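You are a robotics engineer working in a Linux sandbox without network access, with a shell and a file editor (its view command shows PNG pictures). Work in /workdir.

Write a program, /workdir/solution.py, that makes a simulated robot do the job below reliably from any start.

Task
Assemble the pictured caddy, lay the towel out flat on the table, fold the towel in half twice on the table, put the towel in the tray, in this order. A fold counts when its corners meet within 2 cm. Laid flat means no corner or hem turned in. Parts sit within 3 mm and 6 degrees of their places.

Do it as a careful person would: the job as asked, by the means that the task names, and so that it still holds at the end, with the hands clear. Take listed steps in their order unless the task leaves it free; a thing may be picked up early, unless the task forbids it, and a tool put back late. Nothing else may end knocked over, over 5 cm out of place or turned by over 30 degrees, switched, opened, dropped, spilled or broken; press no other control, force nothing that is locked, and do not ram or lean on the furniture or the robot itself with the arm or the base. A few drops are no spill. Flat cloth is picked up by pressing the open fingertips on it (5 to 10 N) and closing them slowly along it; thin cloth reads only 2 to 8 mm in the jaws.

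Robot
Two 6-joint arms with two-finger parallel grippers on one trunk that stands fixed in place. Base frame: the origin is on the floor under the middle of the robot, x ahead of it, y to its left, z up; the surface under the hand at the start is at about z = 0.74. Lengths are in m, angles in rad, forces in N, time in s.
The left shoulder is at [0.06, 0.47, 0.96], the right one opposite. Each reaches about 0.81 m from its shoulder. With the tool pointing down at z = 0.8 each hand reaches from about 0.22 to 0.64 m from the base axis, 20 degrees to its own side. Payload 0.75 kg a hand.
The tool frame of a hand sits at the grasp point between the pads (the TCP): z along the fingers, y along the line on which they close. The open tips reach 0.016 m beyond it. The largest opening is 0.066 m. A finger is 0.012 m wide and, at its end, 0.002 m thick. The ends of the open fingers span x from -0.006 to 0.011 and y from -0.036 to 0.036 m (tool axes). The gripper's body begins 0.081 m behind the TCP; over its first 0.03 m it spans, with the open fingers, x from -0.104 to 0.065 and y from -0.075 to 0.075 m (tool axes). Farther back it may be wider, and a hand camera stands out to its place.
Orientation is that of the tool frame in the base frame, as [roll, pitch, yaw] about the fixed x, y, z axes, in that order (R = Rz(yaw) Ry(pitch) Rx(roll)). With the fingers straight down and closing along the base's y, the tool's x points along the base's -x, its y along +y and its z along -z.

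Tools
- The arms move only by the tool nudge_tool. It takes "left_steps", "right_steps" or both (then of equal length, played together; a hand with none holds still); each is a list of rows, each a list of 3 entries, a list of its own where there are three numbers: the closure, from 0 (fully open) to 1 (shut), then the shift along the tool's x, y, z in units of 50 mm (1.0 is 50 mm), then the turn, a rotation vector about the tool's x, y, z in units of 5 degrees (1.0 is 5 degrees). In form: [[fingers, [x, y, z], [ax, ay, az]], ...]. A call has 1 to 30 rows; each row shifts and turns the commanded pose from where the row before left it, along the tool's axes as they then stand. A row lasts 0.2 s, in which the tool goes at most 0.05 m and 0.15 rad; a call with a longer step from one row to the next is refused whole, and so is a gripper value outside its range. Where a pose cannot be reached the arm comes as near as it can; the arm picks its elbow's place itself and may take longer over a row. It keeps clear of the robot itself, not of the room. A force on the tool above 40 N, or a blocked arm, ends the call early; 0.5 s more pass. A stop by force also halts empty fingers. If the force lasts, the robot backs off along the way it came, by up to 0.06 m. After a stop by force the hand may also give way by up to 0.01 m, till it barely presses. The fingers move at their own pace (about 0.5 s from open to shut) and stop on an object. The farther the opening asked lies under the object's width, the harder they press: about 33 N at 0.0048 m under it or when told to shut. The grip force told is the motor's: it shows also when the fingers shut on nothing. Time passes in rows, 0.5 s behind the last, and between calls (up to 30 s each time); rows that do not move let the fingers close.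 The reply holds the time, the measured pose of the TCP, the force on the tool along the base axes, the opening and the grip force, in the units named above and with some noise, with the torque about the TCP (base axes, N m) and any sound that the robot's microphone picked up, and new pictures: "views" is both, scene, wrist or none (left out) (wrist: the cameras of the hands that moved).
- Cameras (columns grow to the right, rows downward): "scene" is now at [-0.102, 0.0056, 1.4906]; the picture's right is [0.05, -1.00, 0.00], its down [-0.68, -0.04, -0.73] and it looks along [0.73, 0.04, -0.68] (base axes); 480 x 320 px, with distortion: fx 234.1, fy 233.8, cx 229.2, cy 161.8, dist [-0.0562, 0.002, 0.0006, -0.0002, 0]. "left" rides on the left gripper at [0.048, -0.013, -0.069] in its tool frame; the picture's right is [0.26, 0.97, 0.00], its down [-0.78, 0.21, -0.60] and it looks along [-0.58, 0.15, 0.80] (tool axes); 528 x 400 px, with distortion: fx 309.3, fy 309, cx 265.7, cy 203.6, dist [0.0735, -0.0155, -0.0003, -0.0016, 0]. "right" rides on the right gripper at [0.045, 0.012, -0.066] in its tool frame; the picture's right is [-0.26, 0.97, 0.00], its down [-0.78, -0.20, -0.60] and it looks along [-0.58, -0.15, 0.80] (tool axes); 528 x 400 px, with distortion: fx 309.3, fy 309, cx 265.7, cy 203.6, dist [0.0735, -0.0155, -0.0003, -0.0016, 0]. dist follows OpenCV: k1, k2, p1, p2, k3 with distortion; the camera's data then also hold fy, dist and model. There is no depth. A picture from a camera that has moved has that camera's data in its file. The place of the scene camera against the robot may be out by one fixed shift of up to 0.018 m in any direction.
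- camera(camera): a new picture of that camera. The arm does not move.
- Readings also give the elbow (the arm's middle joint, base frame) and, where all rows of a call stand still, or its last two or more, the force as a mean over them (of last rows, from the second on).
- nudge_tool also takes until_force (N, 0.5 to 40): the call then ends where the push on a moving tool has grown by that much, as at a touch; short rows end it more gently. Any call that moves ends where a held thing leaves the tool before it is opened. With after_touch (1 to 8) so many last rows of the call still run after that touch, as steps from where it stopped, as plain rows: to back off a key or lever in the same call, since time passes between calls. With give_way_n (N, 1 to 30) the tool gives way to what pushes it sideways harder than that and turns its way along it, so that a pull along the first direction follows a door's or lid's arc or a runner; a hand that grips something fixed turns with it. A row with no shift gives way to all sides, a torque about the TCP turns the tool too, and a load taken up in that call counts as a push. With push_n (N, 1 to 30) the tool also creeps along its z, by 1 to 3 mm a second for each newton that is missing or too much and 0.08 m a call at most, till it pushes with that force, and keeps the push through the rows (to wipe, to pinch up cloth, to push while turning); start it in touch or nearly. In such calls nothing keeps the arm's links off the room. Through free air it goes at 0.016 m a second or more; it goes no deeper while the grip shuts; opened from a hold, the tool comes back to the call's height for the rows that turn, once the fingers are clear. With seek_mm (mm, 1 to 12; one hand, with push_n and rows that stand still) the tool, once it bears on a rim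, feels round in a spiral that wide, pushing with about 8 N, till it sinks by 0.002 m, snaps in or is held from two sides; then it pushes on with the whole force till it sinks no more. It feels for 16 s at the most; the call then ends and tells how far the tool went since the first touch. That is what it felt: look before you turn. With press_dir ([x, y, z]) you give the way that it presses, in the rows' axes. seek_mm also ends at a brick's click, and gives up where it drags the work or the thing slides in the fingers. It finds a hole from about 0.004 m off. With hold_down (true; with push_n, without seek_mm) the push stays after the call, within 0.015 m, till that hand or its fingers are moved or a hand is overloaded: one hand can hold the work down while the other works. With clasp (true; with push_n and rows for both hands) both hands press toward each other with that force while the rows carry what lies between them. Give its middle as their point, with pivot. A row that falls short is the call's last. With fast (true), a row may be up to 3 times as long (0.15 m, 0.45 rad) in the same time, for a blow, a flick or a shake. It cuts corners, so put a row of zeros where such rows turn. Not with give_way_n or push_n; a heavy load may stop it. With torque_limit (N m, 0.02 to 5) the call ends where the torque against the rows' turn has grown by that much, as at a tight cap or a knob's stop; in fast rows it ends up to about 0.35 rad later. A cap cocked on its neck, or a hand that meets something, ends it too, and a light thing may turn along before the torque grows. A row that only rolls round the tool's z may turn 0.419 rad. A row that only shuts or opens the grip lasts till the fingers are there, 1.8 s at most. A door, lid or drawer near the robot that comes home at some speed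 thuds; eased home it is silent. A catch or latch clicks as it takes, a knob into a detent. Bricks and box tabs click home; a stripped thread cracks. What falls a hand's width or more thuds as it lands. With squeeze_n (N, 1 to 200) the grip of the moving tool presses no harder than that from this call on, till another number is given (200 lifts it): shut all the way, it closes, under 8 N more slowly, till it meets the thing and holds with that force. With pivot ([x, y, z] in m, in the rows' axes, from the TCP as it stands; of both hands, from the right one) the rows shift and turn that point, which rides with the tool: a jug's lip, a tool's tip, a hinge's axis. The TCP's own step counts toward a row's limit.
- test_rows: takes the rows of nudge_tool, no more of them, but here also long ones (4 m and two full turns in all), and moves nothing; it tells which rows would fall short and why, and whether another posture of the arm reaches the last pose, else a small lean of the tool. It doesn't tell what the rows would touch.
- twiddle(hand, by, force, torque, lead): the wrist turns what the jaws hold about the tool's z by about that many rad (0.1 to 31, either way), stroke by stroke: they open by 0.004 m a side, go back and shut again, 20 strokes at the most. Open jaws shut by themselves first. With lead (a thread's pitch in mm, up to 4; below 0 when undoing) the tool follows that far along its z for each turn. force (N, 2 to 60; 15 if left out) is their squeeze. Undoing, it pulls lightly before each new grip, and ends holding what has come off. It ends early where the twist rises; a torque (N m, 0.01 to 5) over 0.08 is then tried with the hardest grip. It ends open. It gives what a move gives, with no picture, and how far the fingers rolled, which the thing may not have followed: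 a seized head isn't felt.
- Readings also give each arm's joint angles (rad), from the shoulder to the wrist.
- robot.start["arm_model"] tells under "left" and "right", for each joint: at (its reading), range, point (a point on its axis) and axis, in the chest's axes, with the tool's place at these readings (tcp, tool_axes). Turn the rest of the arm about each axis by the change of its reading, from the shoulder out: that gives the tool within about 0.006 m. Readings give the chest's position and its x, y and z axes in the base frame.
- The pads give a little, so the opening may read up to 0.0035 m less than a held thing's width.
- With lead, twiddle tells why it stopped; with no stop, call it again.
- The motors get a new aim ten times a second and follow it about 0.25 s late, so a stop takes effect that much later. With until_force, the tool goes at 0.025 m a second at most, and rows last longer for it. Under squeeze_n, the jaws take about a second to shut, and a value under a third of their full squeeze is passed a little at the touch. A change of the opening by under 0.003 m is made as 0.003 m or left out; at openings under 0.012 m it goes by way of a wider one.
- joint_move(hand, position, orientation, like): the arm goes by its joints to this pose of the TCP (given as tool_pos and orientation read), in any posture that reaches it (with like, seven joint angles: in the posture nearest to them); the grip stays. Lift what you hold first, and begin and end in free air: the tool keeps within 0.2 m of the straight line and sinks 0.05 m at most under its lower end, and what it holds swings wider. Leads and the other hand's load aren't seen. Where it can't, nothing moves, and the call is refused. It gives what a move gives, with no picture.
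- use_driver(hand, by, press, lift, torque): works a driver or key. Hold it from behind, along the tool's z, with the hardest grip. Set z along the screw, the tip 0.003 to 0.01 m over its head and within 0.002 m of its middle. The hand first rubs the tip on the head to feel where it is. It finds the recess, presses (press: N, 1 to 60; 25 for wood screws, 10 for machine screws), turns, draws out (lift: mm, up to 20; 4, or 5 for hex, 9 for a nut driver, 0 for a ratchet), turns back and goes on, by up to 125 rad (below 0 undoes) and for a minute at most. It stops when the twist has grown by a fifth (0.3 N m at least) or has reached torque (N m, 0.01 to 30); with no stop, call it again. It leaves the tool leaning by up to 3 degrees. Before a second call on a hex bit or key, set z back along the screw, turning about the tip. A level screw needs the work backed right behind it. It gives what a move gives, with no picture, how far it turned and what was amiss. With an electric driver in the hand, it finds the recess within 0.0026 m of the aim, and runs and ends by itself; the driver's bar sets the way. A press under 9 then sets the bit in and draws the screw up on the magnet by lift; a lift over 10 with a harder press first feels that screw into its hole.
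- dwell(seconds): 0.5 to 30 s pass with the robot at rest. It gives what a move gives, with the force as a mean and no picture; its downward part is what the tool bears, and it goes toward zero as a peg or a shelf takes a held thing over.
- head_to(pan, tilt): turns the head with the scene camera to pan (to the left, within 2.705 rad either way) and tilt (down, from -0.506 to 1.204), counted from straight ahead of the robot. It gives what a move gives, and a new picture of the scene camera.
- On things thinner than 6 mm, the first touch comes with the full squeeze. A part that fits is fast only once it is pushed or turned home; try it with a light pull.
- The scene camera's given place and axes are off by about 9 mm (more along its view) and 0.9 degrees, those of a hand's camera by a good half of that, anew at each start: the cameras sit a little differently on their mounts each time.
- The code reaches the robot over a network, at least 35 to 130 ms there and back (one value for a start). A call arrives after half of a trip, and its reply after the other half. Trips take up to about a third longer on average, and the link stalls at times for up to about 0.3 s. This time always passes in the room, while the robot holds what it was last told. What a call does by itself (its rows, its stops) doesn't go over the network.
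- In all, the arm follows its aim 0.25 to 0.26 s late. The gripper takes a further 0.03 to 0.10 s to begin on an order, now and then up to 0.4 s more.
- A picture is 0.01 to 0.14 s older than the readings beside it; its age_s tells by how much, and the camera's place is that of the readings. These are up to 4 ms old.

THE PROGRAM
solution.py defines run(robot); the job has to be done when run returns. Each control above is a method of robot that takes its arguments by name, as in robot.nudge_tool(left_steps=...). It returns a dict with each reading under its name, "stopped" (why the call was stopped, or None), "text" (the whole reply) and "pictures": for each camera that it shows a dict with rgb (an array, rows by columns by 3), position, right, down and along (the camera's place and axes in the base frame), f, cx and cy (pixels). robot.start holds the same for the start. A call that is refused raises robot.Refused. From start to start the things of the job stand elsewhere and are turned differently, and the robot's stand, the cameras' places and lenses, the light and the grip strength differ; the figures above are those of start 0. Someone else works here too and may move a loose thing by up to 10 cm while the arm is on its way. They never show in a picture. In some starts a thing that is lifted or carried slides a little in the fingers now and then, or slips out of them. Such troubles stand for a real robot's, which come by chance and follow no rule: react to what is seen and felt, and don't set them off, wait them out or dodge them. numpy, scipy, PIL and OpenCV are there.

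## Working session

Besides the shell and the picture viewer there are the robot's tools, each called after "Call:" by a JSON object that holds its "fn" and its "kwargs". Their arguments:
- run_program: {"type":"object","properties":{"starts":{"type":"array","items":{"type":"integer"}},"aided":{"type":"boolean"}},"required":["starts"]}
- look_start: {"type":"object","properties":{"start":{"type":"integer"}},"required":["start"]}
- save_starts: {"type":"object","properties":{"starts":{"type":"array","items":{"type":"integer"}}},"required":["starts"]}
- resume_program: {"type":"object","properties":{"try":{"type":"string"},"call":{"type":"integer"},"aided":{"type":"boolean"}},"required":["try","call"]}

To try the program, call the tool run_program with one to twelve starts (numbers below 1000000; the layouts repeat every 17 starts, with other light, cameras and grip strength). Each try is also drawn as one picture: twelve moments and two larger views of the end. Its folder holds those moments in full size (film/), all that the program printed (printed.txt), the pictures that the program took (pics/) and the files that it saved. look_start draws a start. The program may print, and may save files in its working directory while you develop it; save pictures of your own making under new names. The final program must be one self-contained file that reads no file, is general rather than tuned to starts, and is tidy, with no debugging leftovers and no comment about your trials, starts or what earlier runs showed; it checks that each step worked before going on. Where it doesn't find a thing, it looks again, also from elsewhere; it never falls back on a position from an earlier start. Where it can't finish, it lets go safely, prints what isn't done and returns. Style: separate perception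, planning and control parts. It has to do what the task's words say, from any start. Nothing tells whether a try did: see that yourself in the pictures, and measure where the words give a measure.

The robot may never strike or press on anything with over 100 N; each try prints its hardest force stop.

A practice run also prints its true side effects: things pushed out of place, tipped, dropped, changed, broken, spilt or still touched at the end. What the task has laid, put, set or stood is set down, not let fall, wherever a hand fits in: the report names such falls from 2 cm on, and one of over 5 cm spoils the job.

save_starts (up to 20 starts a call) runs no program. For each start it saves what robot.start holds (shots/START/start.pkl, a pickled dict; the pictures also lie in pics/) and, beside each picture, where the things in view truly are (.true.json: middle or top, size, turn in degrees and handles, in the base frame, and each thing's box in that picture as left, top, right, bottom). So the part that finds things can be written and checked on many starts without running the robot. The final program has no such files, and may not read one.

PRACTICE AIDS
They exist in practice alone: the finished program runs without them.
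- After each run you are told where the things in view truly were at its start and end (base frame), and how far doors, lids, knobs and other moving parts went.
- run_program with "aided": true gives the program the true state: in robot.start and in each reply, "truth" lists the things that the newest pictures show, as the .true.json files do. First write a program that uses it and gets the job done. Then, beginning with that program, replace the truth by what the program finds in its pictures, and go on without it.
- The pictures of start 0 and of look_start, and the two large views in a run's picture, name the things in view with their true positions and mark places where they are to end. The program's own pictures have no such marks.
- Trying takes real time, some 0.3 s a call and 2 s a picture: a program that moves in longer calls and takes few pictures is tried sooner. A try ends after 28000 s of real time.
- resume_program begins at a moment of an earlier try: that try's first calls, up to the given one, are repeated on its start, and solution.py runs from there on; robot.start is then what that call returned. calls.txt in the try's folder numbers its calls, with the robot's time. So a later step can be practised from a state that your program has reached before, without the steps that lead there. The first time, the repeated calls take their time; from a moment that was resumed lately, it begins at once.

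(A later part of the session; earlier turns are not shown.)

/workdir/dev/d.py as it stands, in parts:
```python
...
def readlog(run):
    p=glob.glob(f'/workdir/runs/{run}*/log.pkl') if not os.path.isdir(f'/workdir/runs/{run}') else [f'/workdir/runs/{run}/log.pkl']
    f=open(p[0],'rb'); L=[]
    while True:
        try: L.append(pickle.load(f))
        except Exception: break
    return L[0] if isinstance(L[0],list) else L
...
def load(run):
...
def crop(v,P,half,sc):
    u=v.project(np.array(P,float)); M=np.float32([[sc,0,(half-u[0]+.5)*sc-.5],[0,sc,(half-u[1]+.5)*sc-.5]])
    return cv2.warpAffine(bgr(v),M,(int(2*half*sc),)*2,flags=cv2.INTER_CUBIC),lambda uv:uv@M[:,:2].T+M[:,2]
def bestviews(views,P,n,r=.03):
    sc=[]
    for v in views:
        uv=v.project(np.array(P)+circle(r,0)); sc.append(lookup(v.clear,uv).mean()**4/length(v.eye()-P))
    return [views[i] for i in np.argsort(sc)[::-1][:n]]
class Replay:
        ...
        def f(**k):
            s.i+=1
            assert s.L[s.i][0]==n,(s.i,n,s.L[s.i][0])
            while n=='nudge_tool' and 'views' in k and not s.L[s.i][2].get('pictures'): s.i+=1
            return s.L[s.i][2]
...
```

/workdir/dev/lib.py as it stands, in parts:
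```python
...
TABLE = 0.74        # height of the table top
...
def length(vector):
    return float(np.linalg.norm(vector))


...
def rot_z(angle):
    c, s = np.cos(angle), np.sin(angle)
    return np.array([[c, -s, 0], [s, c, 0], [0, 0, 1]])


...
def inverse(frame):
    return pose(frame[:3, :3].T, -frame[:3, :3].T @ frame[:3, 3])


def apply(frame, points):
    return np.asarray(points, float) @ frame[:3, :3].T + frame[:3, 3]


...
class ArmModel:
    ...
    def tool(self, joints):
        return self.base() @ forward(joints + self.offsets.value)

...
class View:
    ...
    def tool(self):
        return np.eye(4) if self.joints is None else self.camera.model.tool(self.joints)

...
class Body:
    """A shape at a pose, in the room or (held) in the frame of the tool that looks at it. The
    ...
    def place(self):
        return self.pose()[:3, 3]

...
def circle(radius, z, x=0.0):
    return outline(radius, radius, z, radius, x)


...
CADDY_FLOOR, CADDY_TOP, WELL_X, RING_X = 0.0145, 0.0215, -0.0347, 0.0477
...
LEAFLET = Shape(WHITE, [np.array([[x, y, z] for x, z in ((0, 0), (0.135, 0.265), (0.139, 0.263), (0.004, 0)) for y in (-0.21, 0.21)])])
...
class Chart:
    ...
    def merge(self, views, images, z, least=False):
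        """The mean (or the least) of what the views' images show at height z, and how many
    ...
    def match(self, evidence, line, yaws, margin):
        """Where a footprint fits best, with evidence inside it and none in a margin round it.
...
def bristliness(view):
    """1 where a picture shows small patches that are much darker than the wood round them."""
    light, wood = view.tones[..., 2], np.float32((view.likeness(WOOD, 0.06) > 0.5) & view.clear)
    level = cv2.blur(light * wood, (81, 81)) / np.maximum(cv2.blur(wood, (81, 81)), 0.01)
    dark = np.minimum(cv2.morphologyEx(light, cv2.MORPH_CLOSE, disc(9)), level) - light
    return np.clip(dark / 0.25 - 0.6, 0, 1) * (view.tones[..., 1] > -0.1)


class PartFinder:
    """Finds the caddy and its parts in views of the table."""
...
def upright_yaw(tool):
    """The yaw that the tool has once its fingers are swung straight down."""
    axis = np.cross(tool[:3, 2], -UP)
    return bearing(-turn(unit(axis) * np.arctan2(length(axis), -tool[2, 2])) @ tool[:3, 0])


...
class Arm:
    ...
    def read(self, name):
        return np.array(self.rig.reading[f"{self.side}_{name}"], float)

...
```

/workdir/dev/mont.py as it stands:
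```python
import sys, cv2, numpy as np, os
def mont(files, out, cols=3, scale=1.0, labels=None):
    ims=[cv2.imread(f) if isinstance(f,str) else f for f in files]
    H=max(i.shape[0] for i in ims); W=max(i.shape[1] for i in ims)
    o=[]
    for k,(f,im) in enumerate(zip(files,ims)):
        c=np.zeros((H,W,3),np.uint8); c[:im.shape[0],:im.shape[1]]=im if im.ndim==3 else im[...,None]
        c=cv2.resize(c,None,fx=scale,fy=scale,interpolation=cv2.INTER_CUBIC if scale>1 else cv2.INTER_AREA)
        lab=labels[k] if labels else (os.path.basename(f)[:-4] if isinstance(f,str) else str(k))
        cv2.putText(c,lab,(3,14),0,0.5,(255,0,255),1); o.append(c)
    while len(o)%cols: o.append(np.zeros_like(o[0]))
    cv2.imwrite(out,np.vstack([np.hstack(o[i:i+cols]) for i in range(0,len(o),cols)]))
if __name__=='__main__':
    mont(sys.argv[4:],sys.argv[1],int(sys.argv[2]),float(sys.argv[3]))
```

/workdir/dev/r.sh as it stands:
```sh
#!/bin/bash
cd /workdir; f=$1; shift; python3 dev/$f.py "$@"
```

```bash
cd /workdir; cat > dev/t41.py <<'E'
from d import *
import re
TN={'soap':'olive soap','brush':'pot brush'}
for s in (2,3,7,9,11):
    run='035_start%d'%s; rig,V,T=load(run); L=readlog(run); N=open(f'runs/{run}/notes.txt').read().split('\n')
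    for j,l in enumerate(N):
        m=re.match(r' in # (\d+) (\[.*?\])',l); m2=re.match(r' load # (\d+) (soap|brus)',N[j-1])
        if not(m and m2): continue
        a,e=int(m2[1]),int(m[1]); name=TN['soap' if m2[2]=='soap' else 'brush']
        va=[v for v in V['right'] if v.call==a][0]; vb=[v for v in V['right'] if v.call>e][0]
        rig.reading.update(L[e][2]); Te=rig.right.tool; Ta=va.tool(); M=rig.w.toMine
        pa=apply(M,va.truth[name]['centre']); pb=apply(M,vb.truth[name]['centre']); pred=apply(Te@inverse(Ta),pa)
        c=vb.truth['sink caddy']; seat=apply(M,np.array(c['centre'])+rot_z(np.radians(c['yaw']))@[WELL_X if 'soap' in name else RING_X,0,0]); c0=va.truth['sink caddy']
        R=rot_z(upright_yaw(Te)+np.pi); f=lambda x:np.round(1000*(R.T@x),1)
        bel=np.array(eval(m[2]))/1000
        print(s,m2[2],'release',f(pb-pred),'true',f(pb-seat)[:2],'believed',f(bel)[:2],'percep',f(pred-seat-bel)[:2],'caddy moved',np.round(1000*(np.array(c['centre'])-c0['centre']))[:2],'yaw %.0f lean %.0f'%(np.degrees(upright_yaw(Te)),np.degrees(np.arccos(-Te[2,2]))))
E
dev/r.sh t41
```

```text
2 soap release [0.1 0.4 0.1] true [-2.1  4.1] believed [-3.6  2.5] percep [1.4 1.1] caddy moved [0. 0.] yaw -73 lean 5
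2 soap release [ 0.8 -0.8 -0.3] true [1.5 1.3] believed [-0.3 -0.1] percep [0.9 2.3] caddy moved [0. 0.] yaw -72 lean 1
3 soap release [-0.4  0.1  0.8] true [-2.5  1. ] believed [ 0.  -0.4] percep [-2.1  1.2] caddy moved [0. 0.] yaw -62 lean 3
7 soap release [ 0.4  0.4 -1.1] true [-0.6  1.8] believed [ 0.6 -0.1] percep [-1.6  1.5] caddy moved [0. 0.] yaw -88 lean 3
7 brus release [ 0.3 -0.3  1. ] true [-2.2  1.5] believed [-1.1  0.2] percep [-1.4  1.5] caddy moved [0. 0.] yaw -27 lean 1
7 brus release [ 1.3 -1.3 -0.1] true [ 2.7 -1.6] believed [ 1.  -2.2] percep [0.5 2. ] caddy moved [0. 0.] yaw -28 lean 1
7 brus release [ 1.1 -0.7 -0. ] true [ 4.5 -0.6] believed [ 2.5 -1.1] percep [0.8 1.2] caddy moved [0. 0.] yaw -28 lean 1
7 brus release [ 3.6  0.5 -0.4] true [3.6 1.1] believed [ 0.2 -1. ] percep [-0.2  1.6] caddy moved [0. 0.] yaw -28 lean 4
7 brus release [0.5 0.8 0.7] true [-2.3  1.4] believed [-2.2 -1.3] percep [-0.5  1.9] caddy moved [0. 0.] yaw -28 lean 4
9 soap release [-0.2  0.8 -0.1] true [-0.8  1.7] believed [ 0.2 -0.3] percep [-0.8  1.1] caddy moved [0. 0.] yaw 83 lean 1
11 soap release [0.5 0.7 0.7] true [-0.2  1.6] believed [-1.1  0.1] percep [0.4 0.8] caddy moved [0. 0.] yaw 69 lean 5
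11 soap release [-0.2  0.3 -0.1] true [0.2 0.7] believed [ 0.3 -1.5] percep [0.1 1.9] caddy moved [0. 0.] yaw 69 lean 1
11 brus release [-0.8 -0.2 -0.4] true [-0.1  0.5] believed [-1.5 -0.3] percep [2.1 1. ] caddy moved [0. 0.] yaw -6 lean 61
11 brus release [0.2 0.3 1. ] true [-1.1  0.3] believed [-2.1 -2. ] percep [0.7 2.1] caddy moved [0. 0.] yaw -6 lean 1
```

```bash
cd /workdir; cat > dev/t42.py <<'E'
from d import *
import re
run=sys.argv[1]; rig,V,T=load(run); L=readlog(run)
for a in sys.argv[2:]:
    lo,hi=map(int,a.split('-'))
    for i in range(lo,hi+1):
        n,k,r=L[i]; rig.reading.update(r); arm=rig.right
        print(i,n[:5],len(k.get('right_steps',[])),'g%.2f'%(k['right_steps'][-1][0] if 'right_steps' in k else -1),'tips',((arm.tips-[0,0,TABLE])*1000).round(1),'w',arm.width,'gf',arm.read('gripper_force'),'F',arm.read('ft_force'),[l[:70] for l in r['text'].split('\n') if re.match('sound|stopped|micro|heard',l)])
    print()
E
dev/r.sh t42 035_start2 13-18 46-52 150-153 304-307 202-211;  dev/r.sh t42 035_start9 70-73 149-152; dev/r.sh t42 035_start0 38-40; dev/r.sh t42 035_start3 179-188
```

```text
13 nudge 10 g0.00 tips [ 400.1 -393.7   13.4] w 0.066 gf 0.1 F [-7.5 -1.9 -1. ] []
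14 nudge 4 g0.00 tips [ 402.1 -393.5   13.4] w 0.066 gf 0.2 F [-1.9  0.1 -2.8] []
15 nudge 4 g0.00 tips [ 403.5 -393.1   13.8] w 0.066 gf 0.0 F [-2.3  0.  -2.1] []
16 nudge 4 g1.00 tips [ 403.6 -393.4   13.8] w 0.0555 gf 30.8 F [2.7 0.4 0. ] []
17 nudge 5 g1.00 tips [ 403.3 -393.1   35. ] w 0.0162 gf 0.1 F [ 1.4  0.6 -1.6] ['stopped in row 5 (right hand): the held thing left the tool; the comma']
18 joint 0 g-1.00 tips [ 403.2 -392.8   35. ] w 0.0 gf 22.8 F [-2.2  0.6 -1.4] []

46 nudge 10 g0.00 tips [ 577.3 -553.5   43.1] w 0.066 gf 0.1 F [-3.3  0.2 -0.6] []
47 nudge 5 g0.00 tips [ 577.9 -553.6   43.7] w 0.066 gf 0.1 F [-3.3 -0.2  1.4] []
48 nudge 5 g0.00 tips [ 578.6 -553.    43.5] w 0.066 gf 0.0 F [ 3.8 -0.6 -0.1] []
49 nudge 5 g0.00 tips [ 578.  -552.6   43.4] w 0.066 gf 0.2 F [ 3.5 -0.9 -0.2] []
50 nudge 4 g1.00 tips [ 578.4 -552.3   43.9] w 0.0033 gf 30.7 F [ 8.2 -1.4 -0.1] []
51 nudge 5 g1.00 tips [ 576.2 -564.7   69.1] w 0.0033 gf 30.9 F [ 4.2  0.1 -0.8] []
52 nudge 4 g0.72 tips [ 576.1 -565.3   68.7] w 0.018 gf 0.1 F [ 3.5 -0.2 -2.1] []

150 nudge 5 g0.00 tips [ 523.2 -535.7   24.9] w 0.0645 gf 0.1 F [-10.2  -2.    0.6] []
151 nudge 4 g1.00 tips [ 523.6 -535.7   25. ] w 0.0504 gf 30.4 F [-1.   1.2 -0.1] []
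152 nudge 5 g1.00 tips [ 522.9 -547.1   56.5] w 0.0 gf 21.1 F [3.8 0.4 1.1] ['stopped in row 5 (right hand): the held thing left the tool; the comma']
153 nudge 4 g0.77 tips [ 522.7 -547.2   56.9] w 0.015 gf 0.0 F [3.6 0.9 1.3] []

304 nudge 4 g1.00 tips [ 615.8 -471.     9.2] w 0.0354 gf 31.1 F [ 0.4  0.3 -0.6] []
305 nudge 5 g1.00 tips [ 615.3 -471.    27.7] w 0.0354 gf 30.9 F [12.4 -0.1 -1.5] []
306 nudge 30 g1.00 tips [ 552.7 -574.    67. ] w 0.0 gf 23.9 F [-0.2 -0.6  0.6] ['stopped in row 18 (right hand): the held thing left the tool; the comm']
307 nudge 4 g0.77 tips [ 552.8 -574.    67.1] w 0.015 gf 0.1 F [-0.9  0.  -0.5] []

202 nudge 4 g0.00 tips [ 232.  -543.4  105.6] w 0.066 gf 0.0 F [ 1.1  2.8 -6.2] []
203 nudge 30 g0.00 tips [ 240.3 -549.9  112.7] w 0.066 gf 0.0 F [ 6.7  4.4 -2.8] []
204 nudge 13 g0.00 tips [ 240.9 -540.1   64.1] w 0.066 gf 0.1 F [ 0.2 -2.3 -4.2] []
205 nudge 30 g0.00 tips [ 240.8 -550.6   73.7] w 0.066 gf 0.1 F [ 8.3  0.5 -7. ] []
206 nudge 2 g0.00 tips [ 240.4 -550.7   77.8] w 0.066 gf 0.0 F [ 8.8 -0.3 -6.6] []
207 nudge 30 g0.00 tips [ 240.  -550.6   78.1] w 0.066 gf 0.0 F [ 7.2 -0.8 -5.6] []
208 nudge 6 g0.00 tips [ 236.5 -537.8   66.4] w 0.066 gf 0.1 F [-2.1  1.1 -9. ] []
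209 nudge 30 g0.00 tips [ 237.2 -551.8   80.8] w 0.066 gf 0.1 F [ 7.8  1.3 -5.1] []
210 nudge 4 g1.00 tips [ 236.4 -552.3   81.2] w 0.0 gf 24.2 F [ 3.7  0.3 -3.4] []
211 nudge 19 g1.00 tips [ 236.3 -552.3   81.1] w 0.0 gf 24.8 F [ 2.4 -0.5 -2.8] []

70 nudge 4 g0.09 tips [ 673.6 -423.9    8.1] w 0.0601 gf 0.0 F [15.1  0.3 -0.9] []
71 nudge 4 g1.00 tips [ 673.2 -424.6    8.2] w 0.0353 gf 22.5 F [9.7 1.4 0.1] []
72 nudge 5 g1.00 tips [ 670.4 -424.5   21.4] w 0.0353 gf 22.7 F [ 4.2 -0.1 -3.9] []
73 nudge 28 g1.00 tips [ 629.3 -479.3   36.4] w 0.0 gf 16.7 F [-14.3   0.5  -0.4] ['stopped in row 9 (right hand): the held thing left the tool; the comma']

149 nudge 4 g0.09 tips [ 513.8 -579.5    8.3] w 0.0598 gf 0.0 F [-4.9  2.6 -1.4] []
150 nudge 4 g1.00 tips [ 514.5 -579.9    8.8] w 0.0353 gf 22.9 F [-1.6  0.3 -0.1] []
151 nudge 5 g1.00 tips [ 517.1 -581.4   33.9] w 0.0 gf 18.2 F [ 0.2 -0.1 -1.2] ['stopped in row 5 (right hand): the held thing left the tool; the comma']
152 nudge 4 g0.77 tips [ 517.5 -580.6   34.2] w 0.0155 gf 0.1 F [ 2.  -0.4 -0.3] []

38 nudge 14 g1.00 tips [ 315.3 -416.4   44.4] w 0.055 gf 32.3 F [ 0.6 -0.8 -3.1] []
39 nudge 30 g1.00 tips [ 380.6 -420.5   55.8] w 0.0 gf 25.0 F [-0.6 -1.5  0.2] ['stopped in row 16 (right hand): the held thing left the tool; the comm']
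40 nudge 4 g0.77 tips [ 380.4 -420.    55.7] w 0.0147 gf 0.1 F [-0.3  0.4  0.2] []

179 nudge 30 g0.00 tips [ 247.9 -425.9  119.6] w 0.0644 gf 0.1 F [ 5.1  6.6 -2.3] []
180 nudge 14 g0.00 tips [ 231.  -426.4   85.3] w 0.0644 gf 0.0 F [0.9 3.1 5.2] []
181 nudge 30 g0.00 tips [ 236.  -431.1   89.6] w 0.0644 gf 0.0 F [ 6.5  5.8 -6.9] []
182 nudge 4 g0.00 tips [ 225.7 -429.2   87.1] w 0.064 gf 0.0 F [ 1.4 -3.5 -7.9] []
183 nudge 30 g0.00 tips [ 231.5 -426.    91.2] w 0.0644 gf 0.0 F [ 4.9  5.  -4.9] []
184 nudge 5 g0.00 tips [ 224.9 -425.4   87.9] w 0.064 gf 0.0 F [-4.5 -6.   3.6] []
185 nudge 30 g0.00 tips [ 233.2 -425.    93.5] w 0.0644 gf 0.0 F [ 5.3  6.4 -7. ] []
186 nudge 4 g0.00 tips [ 222.3 -423.4   90.8] w 0.064 gf 0.2 F [ 2.  -3.3 -7.8] []
187 nudge 4 g1.00 tips [ 220.6 -422.2   90.8] w 0.0 gf 25.8 F [ 0.8 -0.6 -4.4] []
188 nudge 19 g1.00 tips [ 290.4 -435.3  194.9] w 0.0 gf 25.6 F [-1.3  1.9  1.1] []
```

```bash
cd /workdir; cat runs/035_start0/printed.txt | head; cat dev/t32.py; cat > dev/t43.py <<'E'
from d import *
out=[]
for a in sys.argv[2:]:
    s,lo,hi=a.split(':'); rig,V,T=load(s); vs=[v for v in V['right'] if int(lo)<=v.call<=int(hi)]
    P=apply(rig.w.toMine,vs[-1].truth[sys.argv[1]]['centre'])
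    for v in bestviews(vs,P,4): out.append(crop(v,P,80,2)[0])
cv2.imwrite('view/a.png',np.vstack([np.hstack(out[i:i+4]) for i in range(0,len(out),4)]))
E
dev/r.sh t43 'pot brush' 035_start0:3:11 035_start2:52:61 035_start11:3:11
```

```text
EXC Failure('the soap grid could not be put in its place')
from d import *
# t32 run:call ... : hand pictures cropped round the caddy
ims=[]
for a in sys.argv[1:]:
    run,calls=a.split(':'); rig,V,T=load(run)
    for c in calls.split(','):
        v=min(V['right'],key=lambda v:abs(v.call-int(c)))
        ims.append(bgr(v)[:300,40:500])
tile(ims,3)
```

View /workdir/view/a.png

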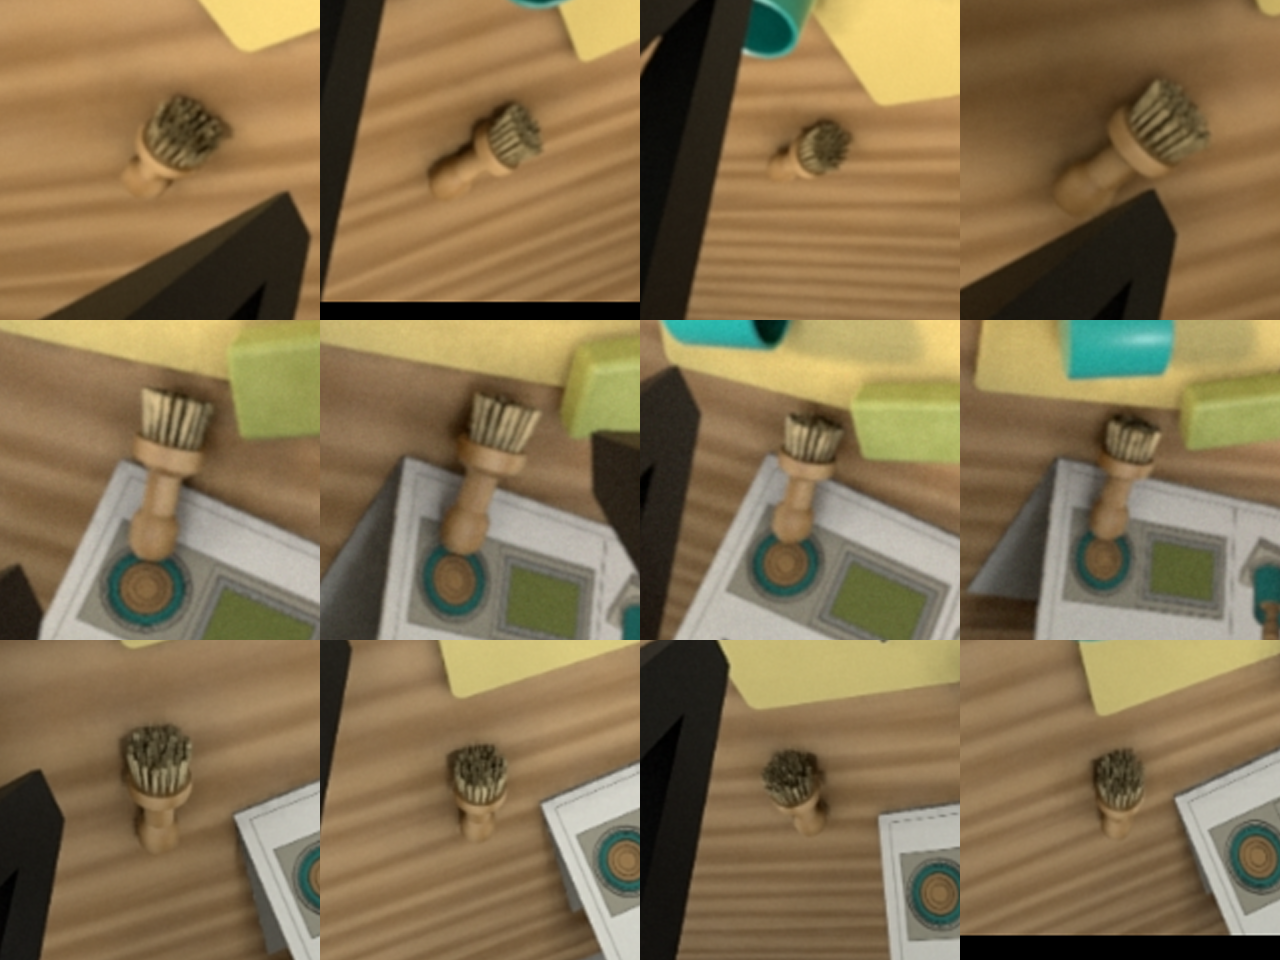

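```bash
cd /workdir; cat dev/t26.py | head -30; cat > dev/t44.py <<'E'
from d import *
import re
def surveys(run):
    rig,V,T=load(run); w=rig.w; num=run.split('start')[-1]
    w.leaflet=Body(LEAFLET,pickle.load(open(f'/workdir/dev/cache/h{num}.pkll','rb')))
    for n in map(int,re.findall(r'survey # (\d+)',open(f'runs/{run}/notes.txt').read())):
        o=[v for v in V['scene'] if v.call<=n][-1]; vs=[o]+[v for v in V['right'] if o.call<v.call<=n]
        yield n,w,vs,vs[-1].truth
if __name__=='__main__':
  for run in ['035_start%d'%s for s in (0,2,7,9,11)]:
    for k,(n,w,vs,T) in enumerate(surveys(run)):
        if run.endswith(('t0','t2')) and k%2 or 'pot brush' not in T: continue
        f=PartFinder(vs,[w.tray,w.leaflet],w.bare,np.array([.52,w.tray.place[1]-.28])); P=apply(w.toMine,T['pot brush']['centre'])
        for nm,r in (('sink caddy',.09),('brush cup',.032),('olive soap',.035),('soap grid',.045)):
            if nm in T: f.open&=np.linalg.norm(f.chart.xy-apply(w.toMine,T[nm]['centre'])[:2],axis=-1)>r
        share,count=f.chart.merge(vs,[bristliness(v) for v in vs],TABLE+.019); ev=share*f.open*count/(count+1); out=[]
        for _ in range(3):
            s,xy,_=f.chart.match(ev,circle(.017,0),[0],.015); ev[np.linalg.norm(f.chart.xy-xy,axis=-1)<.05]=0; out.append('%.3f@%d'%(s,1000*length(xy-P[:2])))
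        print(run,n,T['pot brush']['tilt'],P[:2],out)
E
dev/r.sh t44
```

```text
from d import *
NAMES=dict(caddy='sink caddy',cup='brush cup',soap='olive soap',grid='soap grid',brush='pot brush')
def cmp(w,b,t):
    d=(b.middle-apply(w.toMine,t['centre']))*1000
    if b.shape is GRID: d[2]-=9.3
    y=np.degrees(wrap(b.yaw-np.radians(t['yaw']),2*np.pi if b.shape is CADDY else np.pi))
    return '%s %.2f %.2f %s t%.0f/%d'%(t['name'].split()[-1][:4],b.support,b.clarity,d.round().astype(int).tolist(),np.degrees(np.arccos(min(1,b.pose()[2,2]))),t['tilt'])+(' y%.1f'%y if b.shape in (CADDY,GRID,SOAP) else '')
if __name__=='__main__':
  ims=[]
  for s in sys.argv[1:]:
    rig,V,T=load(f'033_start{s}'); w=rig.w; t0=time.time()
    sc=V['scene'][3]; views=[v for v in V['right'][2:] if v.call<sc.call]
    leaf=spot_leaflet(sc); fit([sc]+views,[leaf],[8,5,3,2]); t=T.get('caddy leaflet')
    out=['leaf %.2f '%leaf.support+(str(np.round((apply(leaf.pose(),[.0965,0,0])-apply(w.toMine,t['centre']))[:2]*1000))+' %.1f'%(np.degrees(leaf.yaw)-t['yaw']-90) if t else '')]
    f=PartFinder(views+[sc],[w.tray,leaf],w.bare,np.array([.52,w.tray.place[1]-.28]))
    for n in NAMES:
        b=getattr(f,n)(); out.append(cmp(w,b,T[NAMES[n]]))
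    print(s,' | '.join(out).replace(', ',','),round(time.time()-t0,1))
    ims.append(show(sc,fit([sc],[b.fixed() for b in f.others],[2]),2,False)[100:500,400:900])
  tile(ims,4)
035_start0 11 96 [ 0.637 -0.643] ['0.103@46', '0.073@263', '0.051@30']
035_start0 50 96 [ 0.637 -0.643] ['0.126@48', '0.074@29', '0.040@267']
035_start0 70 96 [ 0.637 -0.643] ['0.131@44', '0.061@29', '0.046@267']
035_start0 90 96 [ 0.637 -0.643] ['0.116@48', '0.074@30', '0.042@267']
035_start2 11 63 [ 0.641 -0.471] ['0.122@43', '0.038@144', '0.026@199']
035_start2 61 67 [ 0.641 -0.455] ['0.128@44', '0.064@199', '0.059@313']
035_start2 117 67 [ 0.641 -0.455] ['0.136@44', '0.062@201', '0.052@304']
035_start2 163 67 [ 0.641 -0.455] ['0.135@44', '0.067@200', '0.043@314']
035_start2 241 68 [ 0.64  -0.456] ['0.123@45', '0.051@201', '0.043@293']
035_start2 278 68 [ 0.64  -0.456] ['0.120@48', '0.037@227', '0.031@34']
035_start2 317 100 [ 0.559 -0.59 ] ['0.104@32', '0.042@371', '0.036@429']
035_start7 11 0 [ 0.5   -0.496] ['0.154@6', '0.049@146', '0.033@181']
035_start7 91 0 [ 0.38  -0.613] ['0.082@60', '0.026@58', '0.025@332']
035_start7 122 0 [ 0.377 -0.608] ['0.065@63', '0.028@65', '0.025@274']
035_start9 11 96 [ 0.686 -0.425] ['0.166@35', '0.057@155', '0.052@157']
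035_start9 84 97 [ 0.656 -0.463] ['0.162@42', '0.065@30', '0.050@184']
035_start9 162 96 [ 0.508 -0.585] ['0.133@25', '0.054@358', '0.043@44']
035_start9 172 96 [ 0.508 -0.585] ['0.134@28', '0.054@356', '0.046@359']
035_start11 11 96 [ 0.697 -0.559] ['0.145@42', '0.051@230', '0.041@150']
035_start11 99 96 [ 0.697 -0.559] ['0.124@42', '0.054@265', '0.040@133']
```

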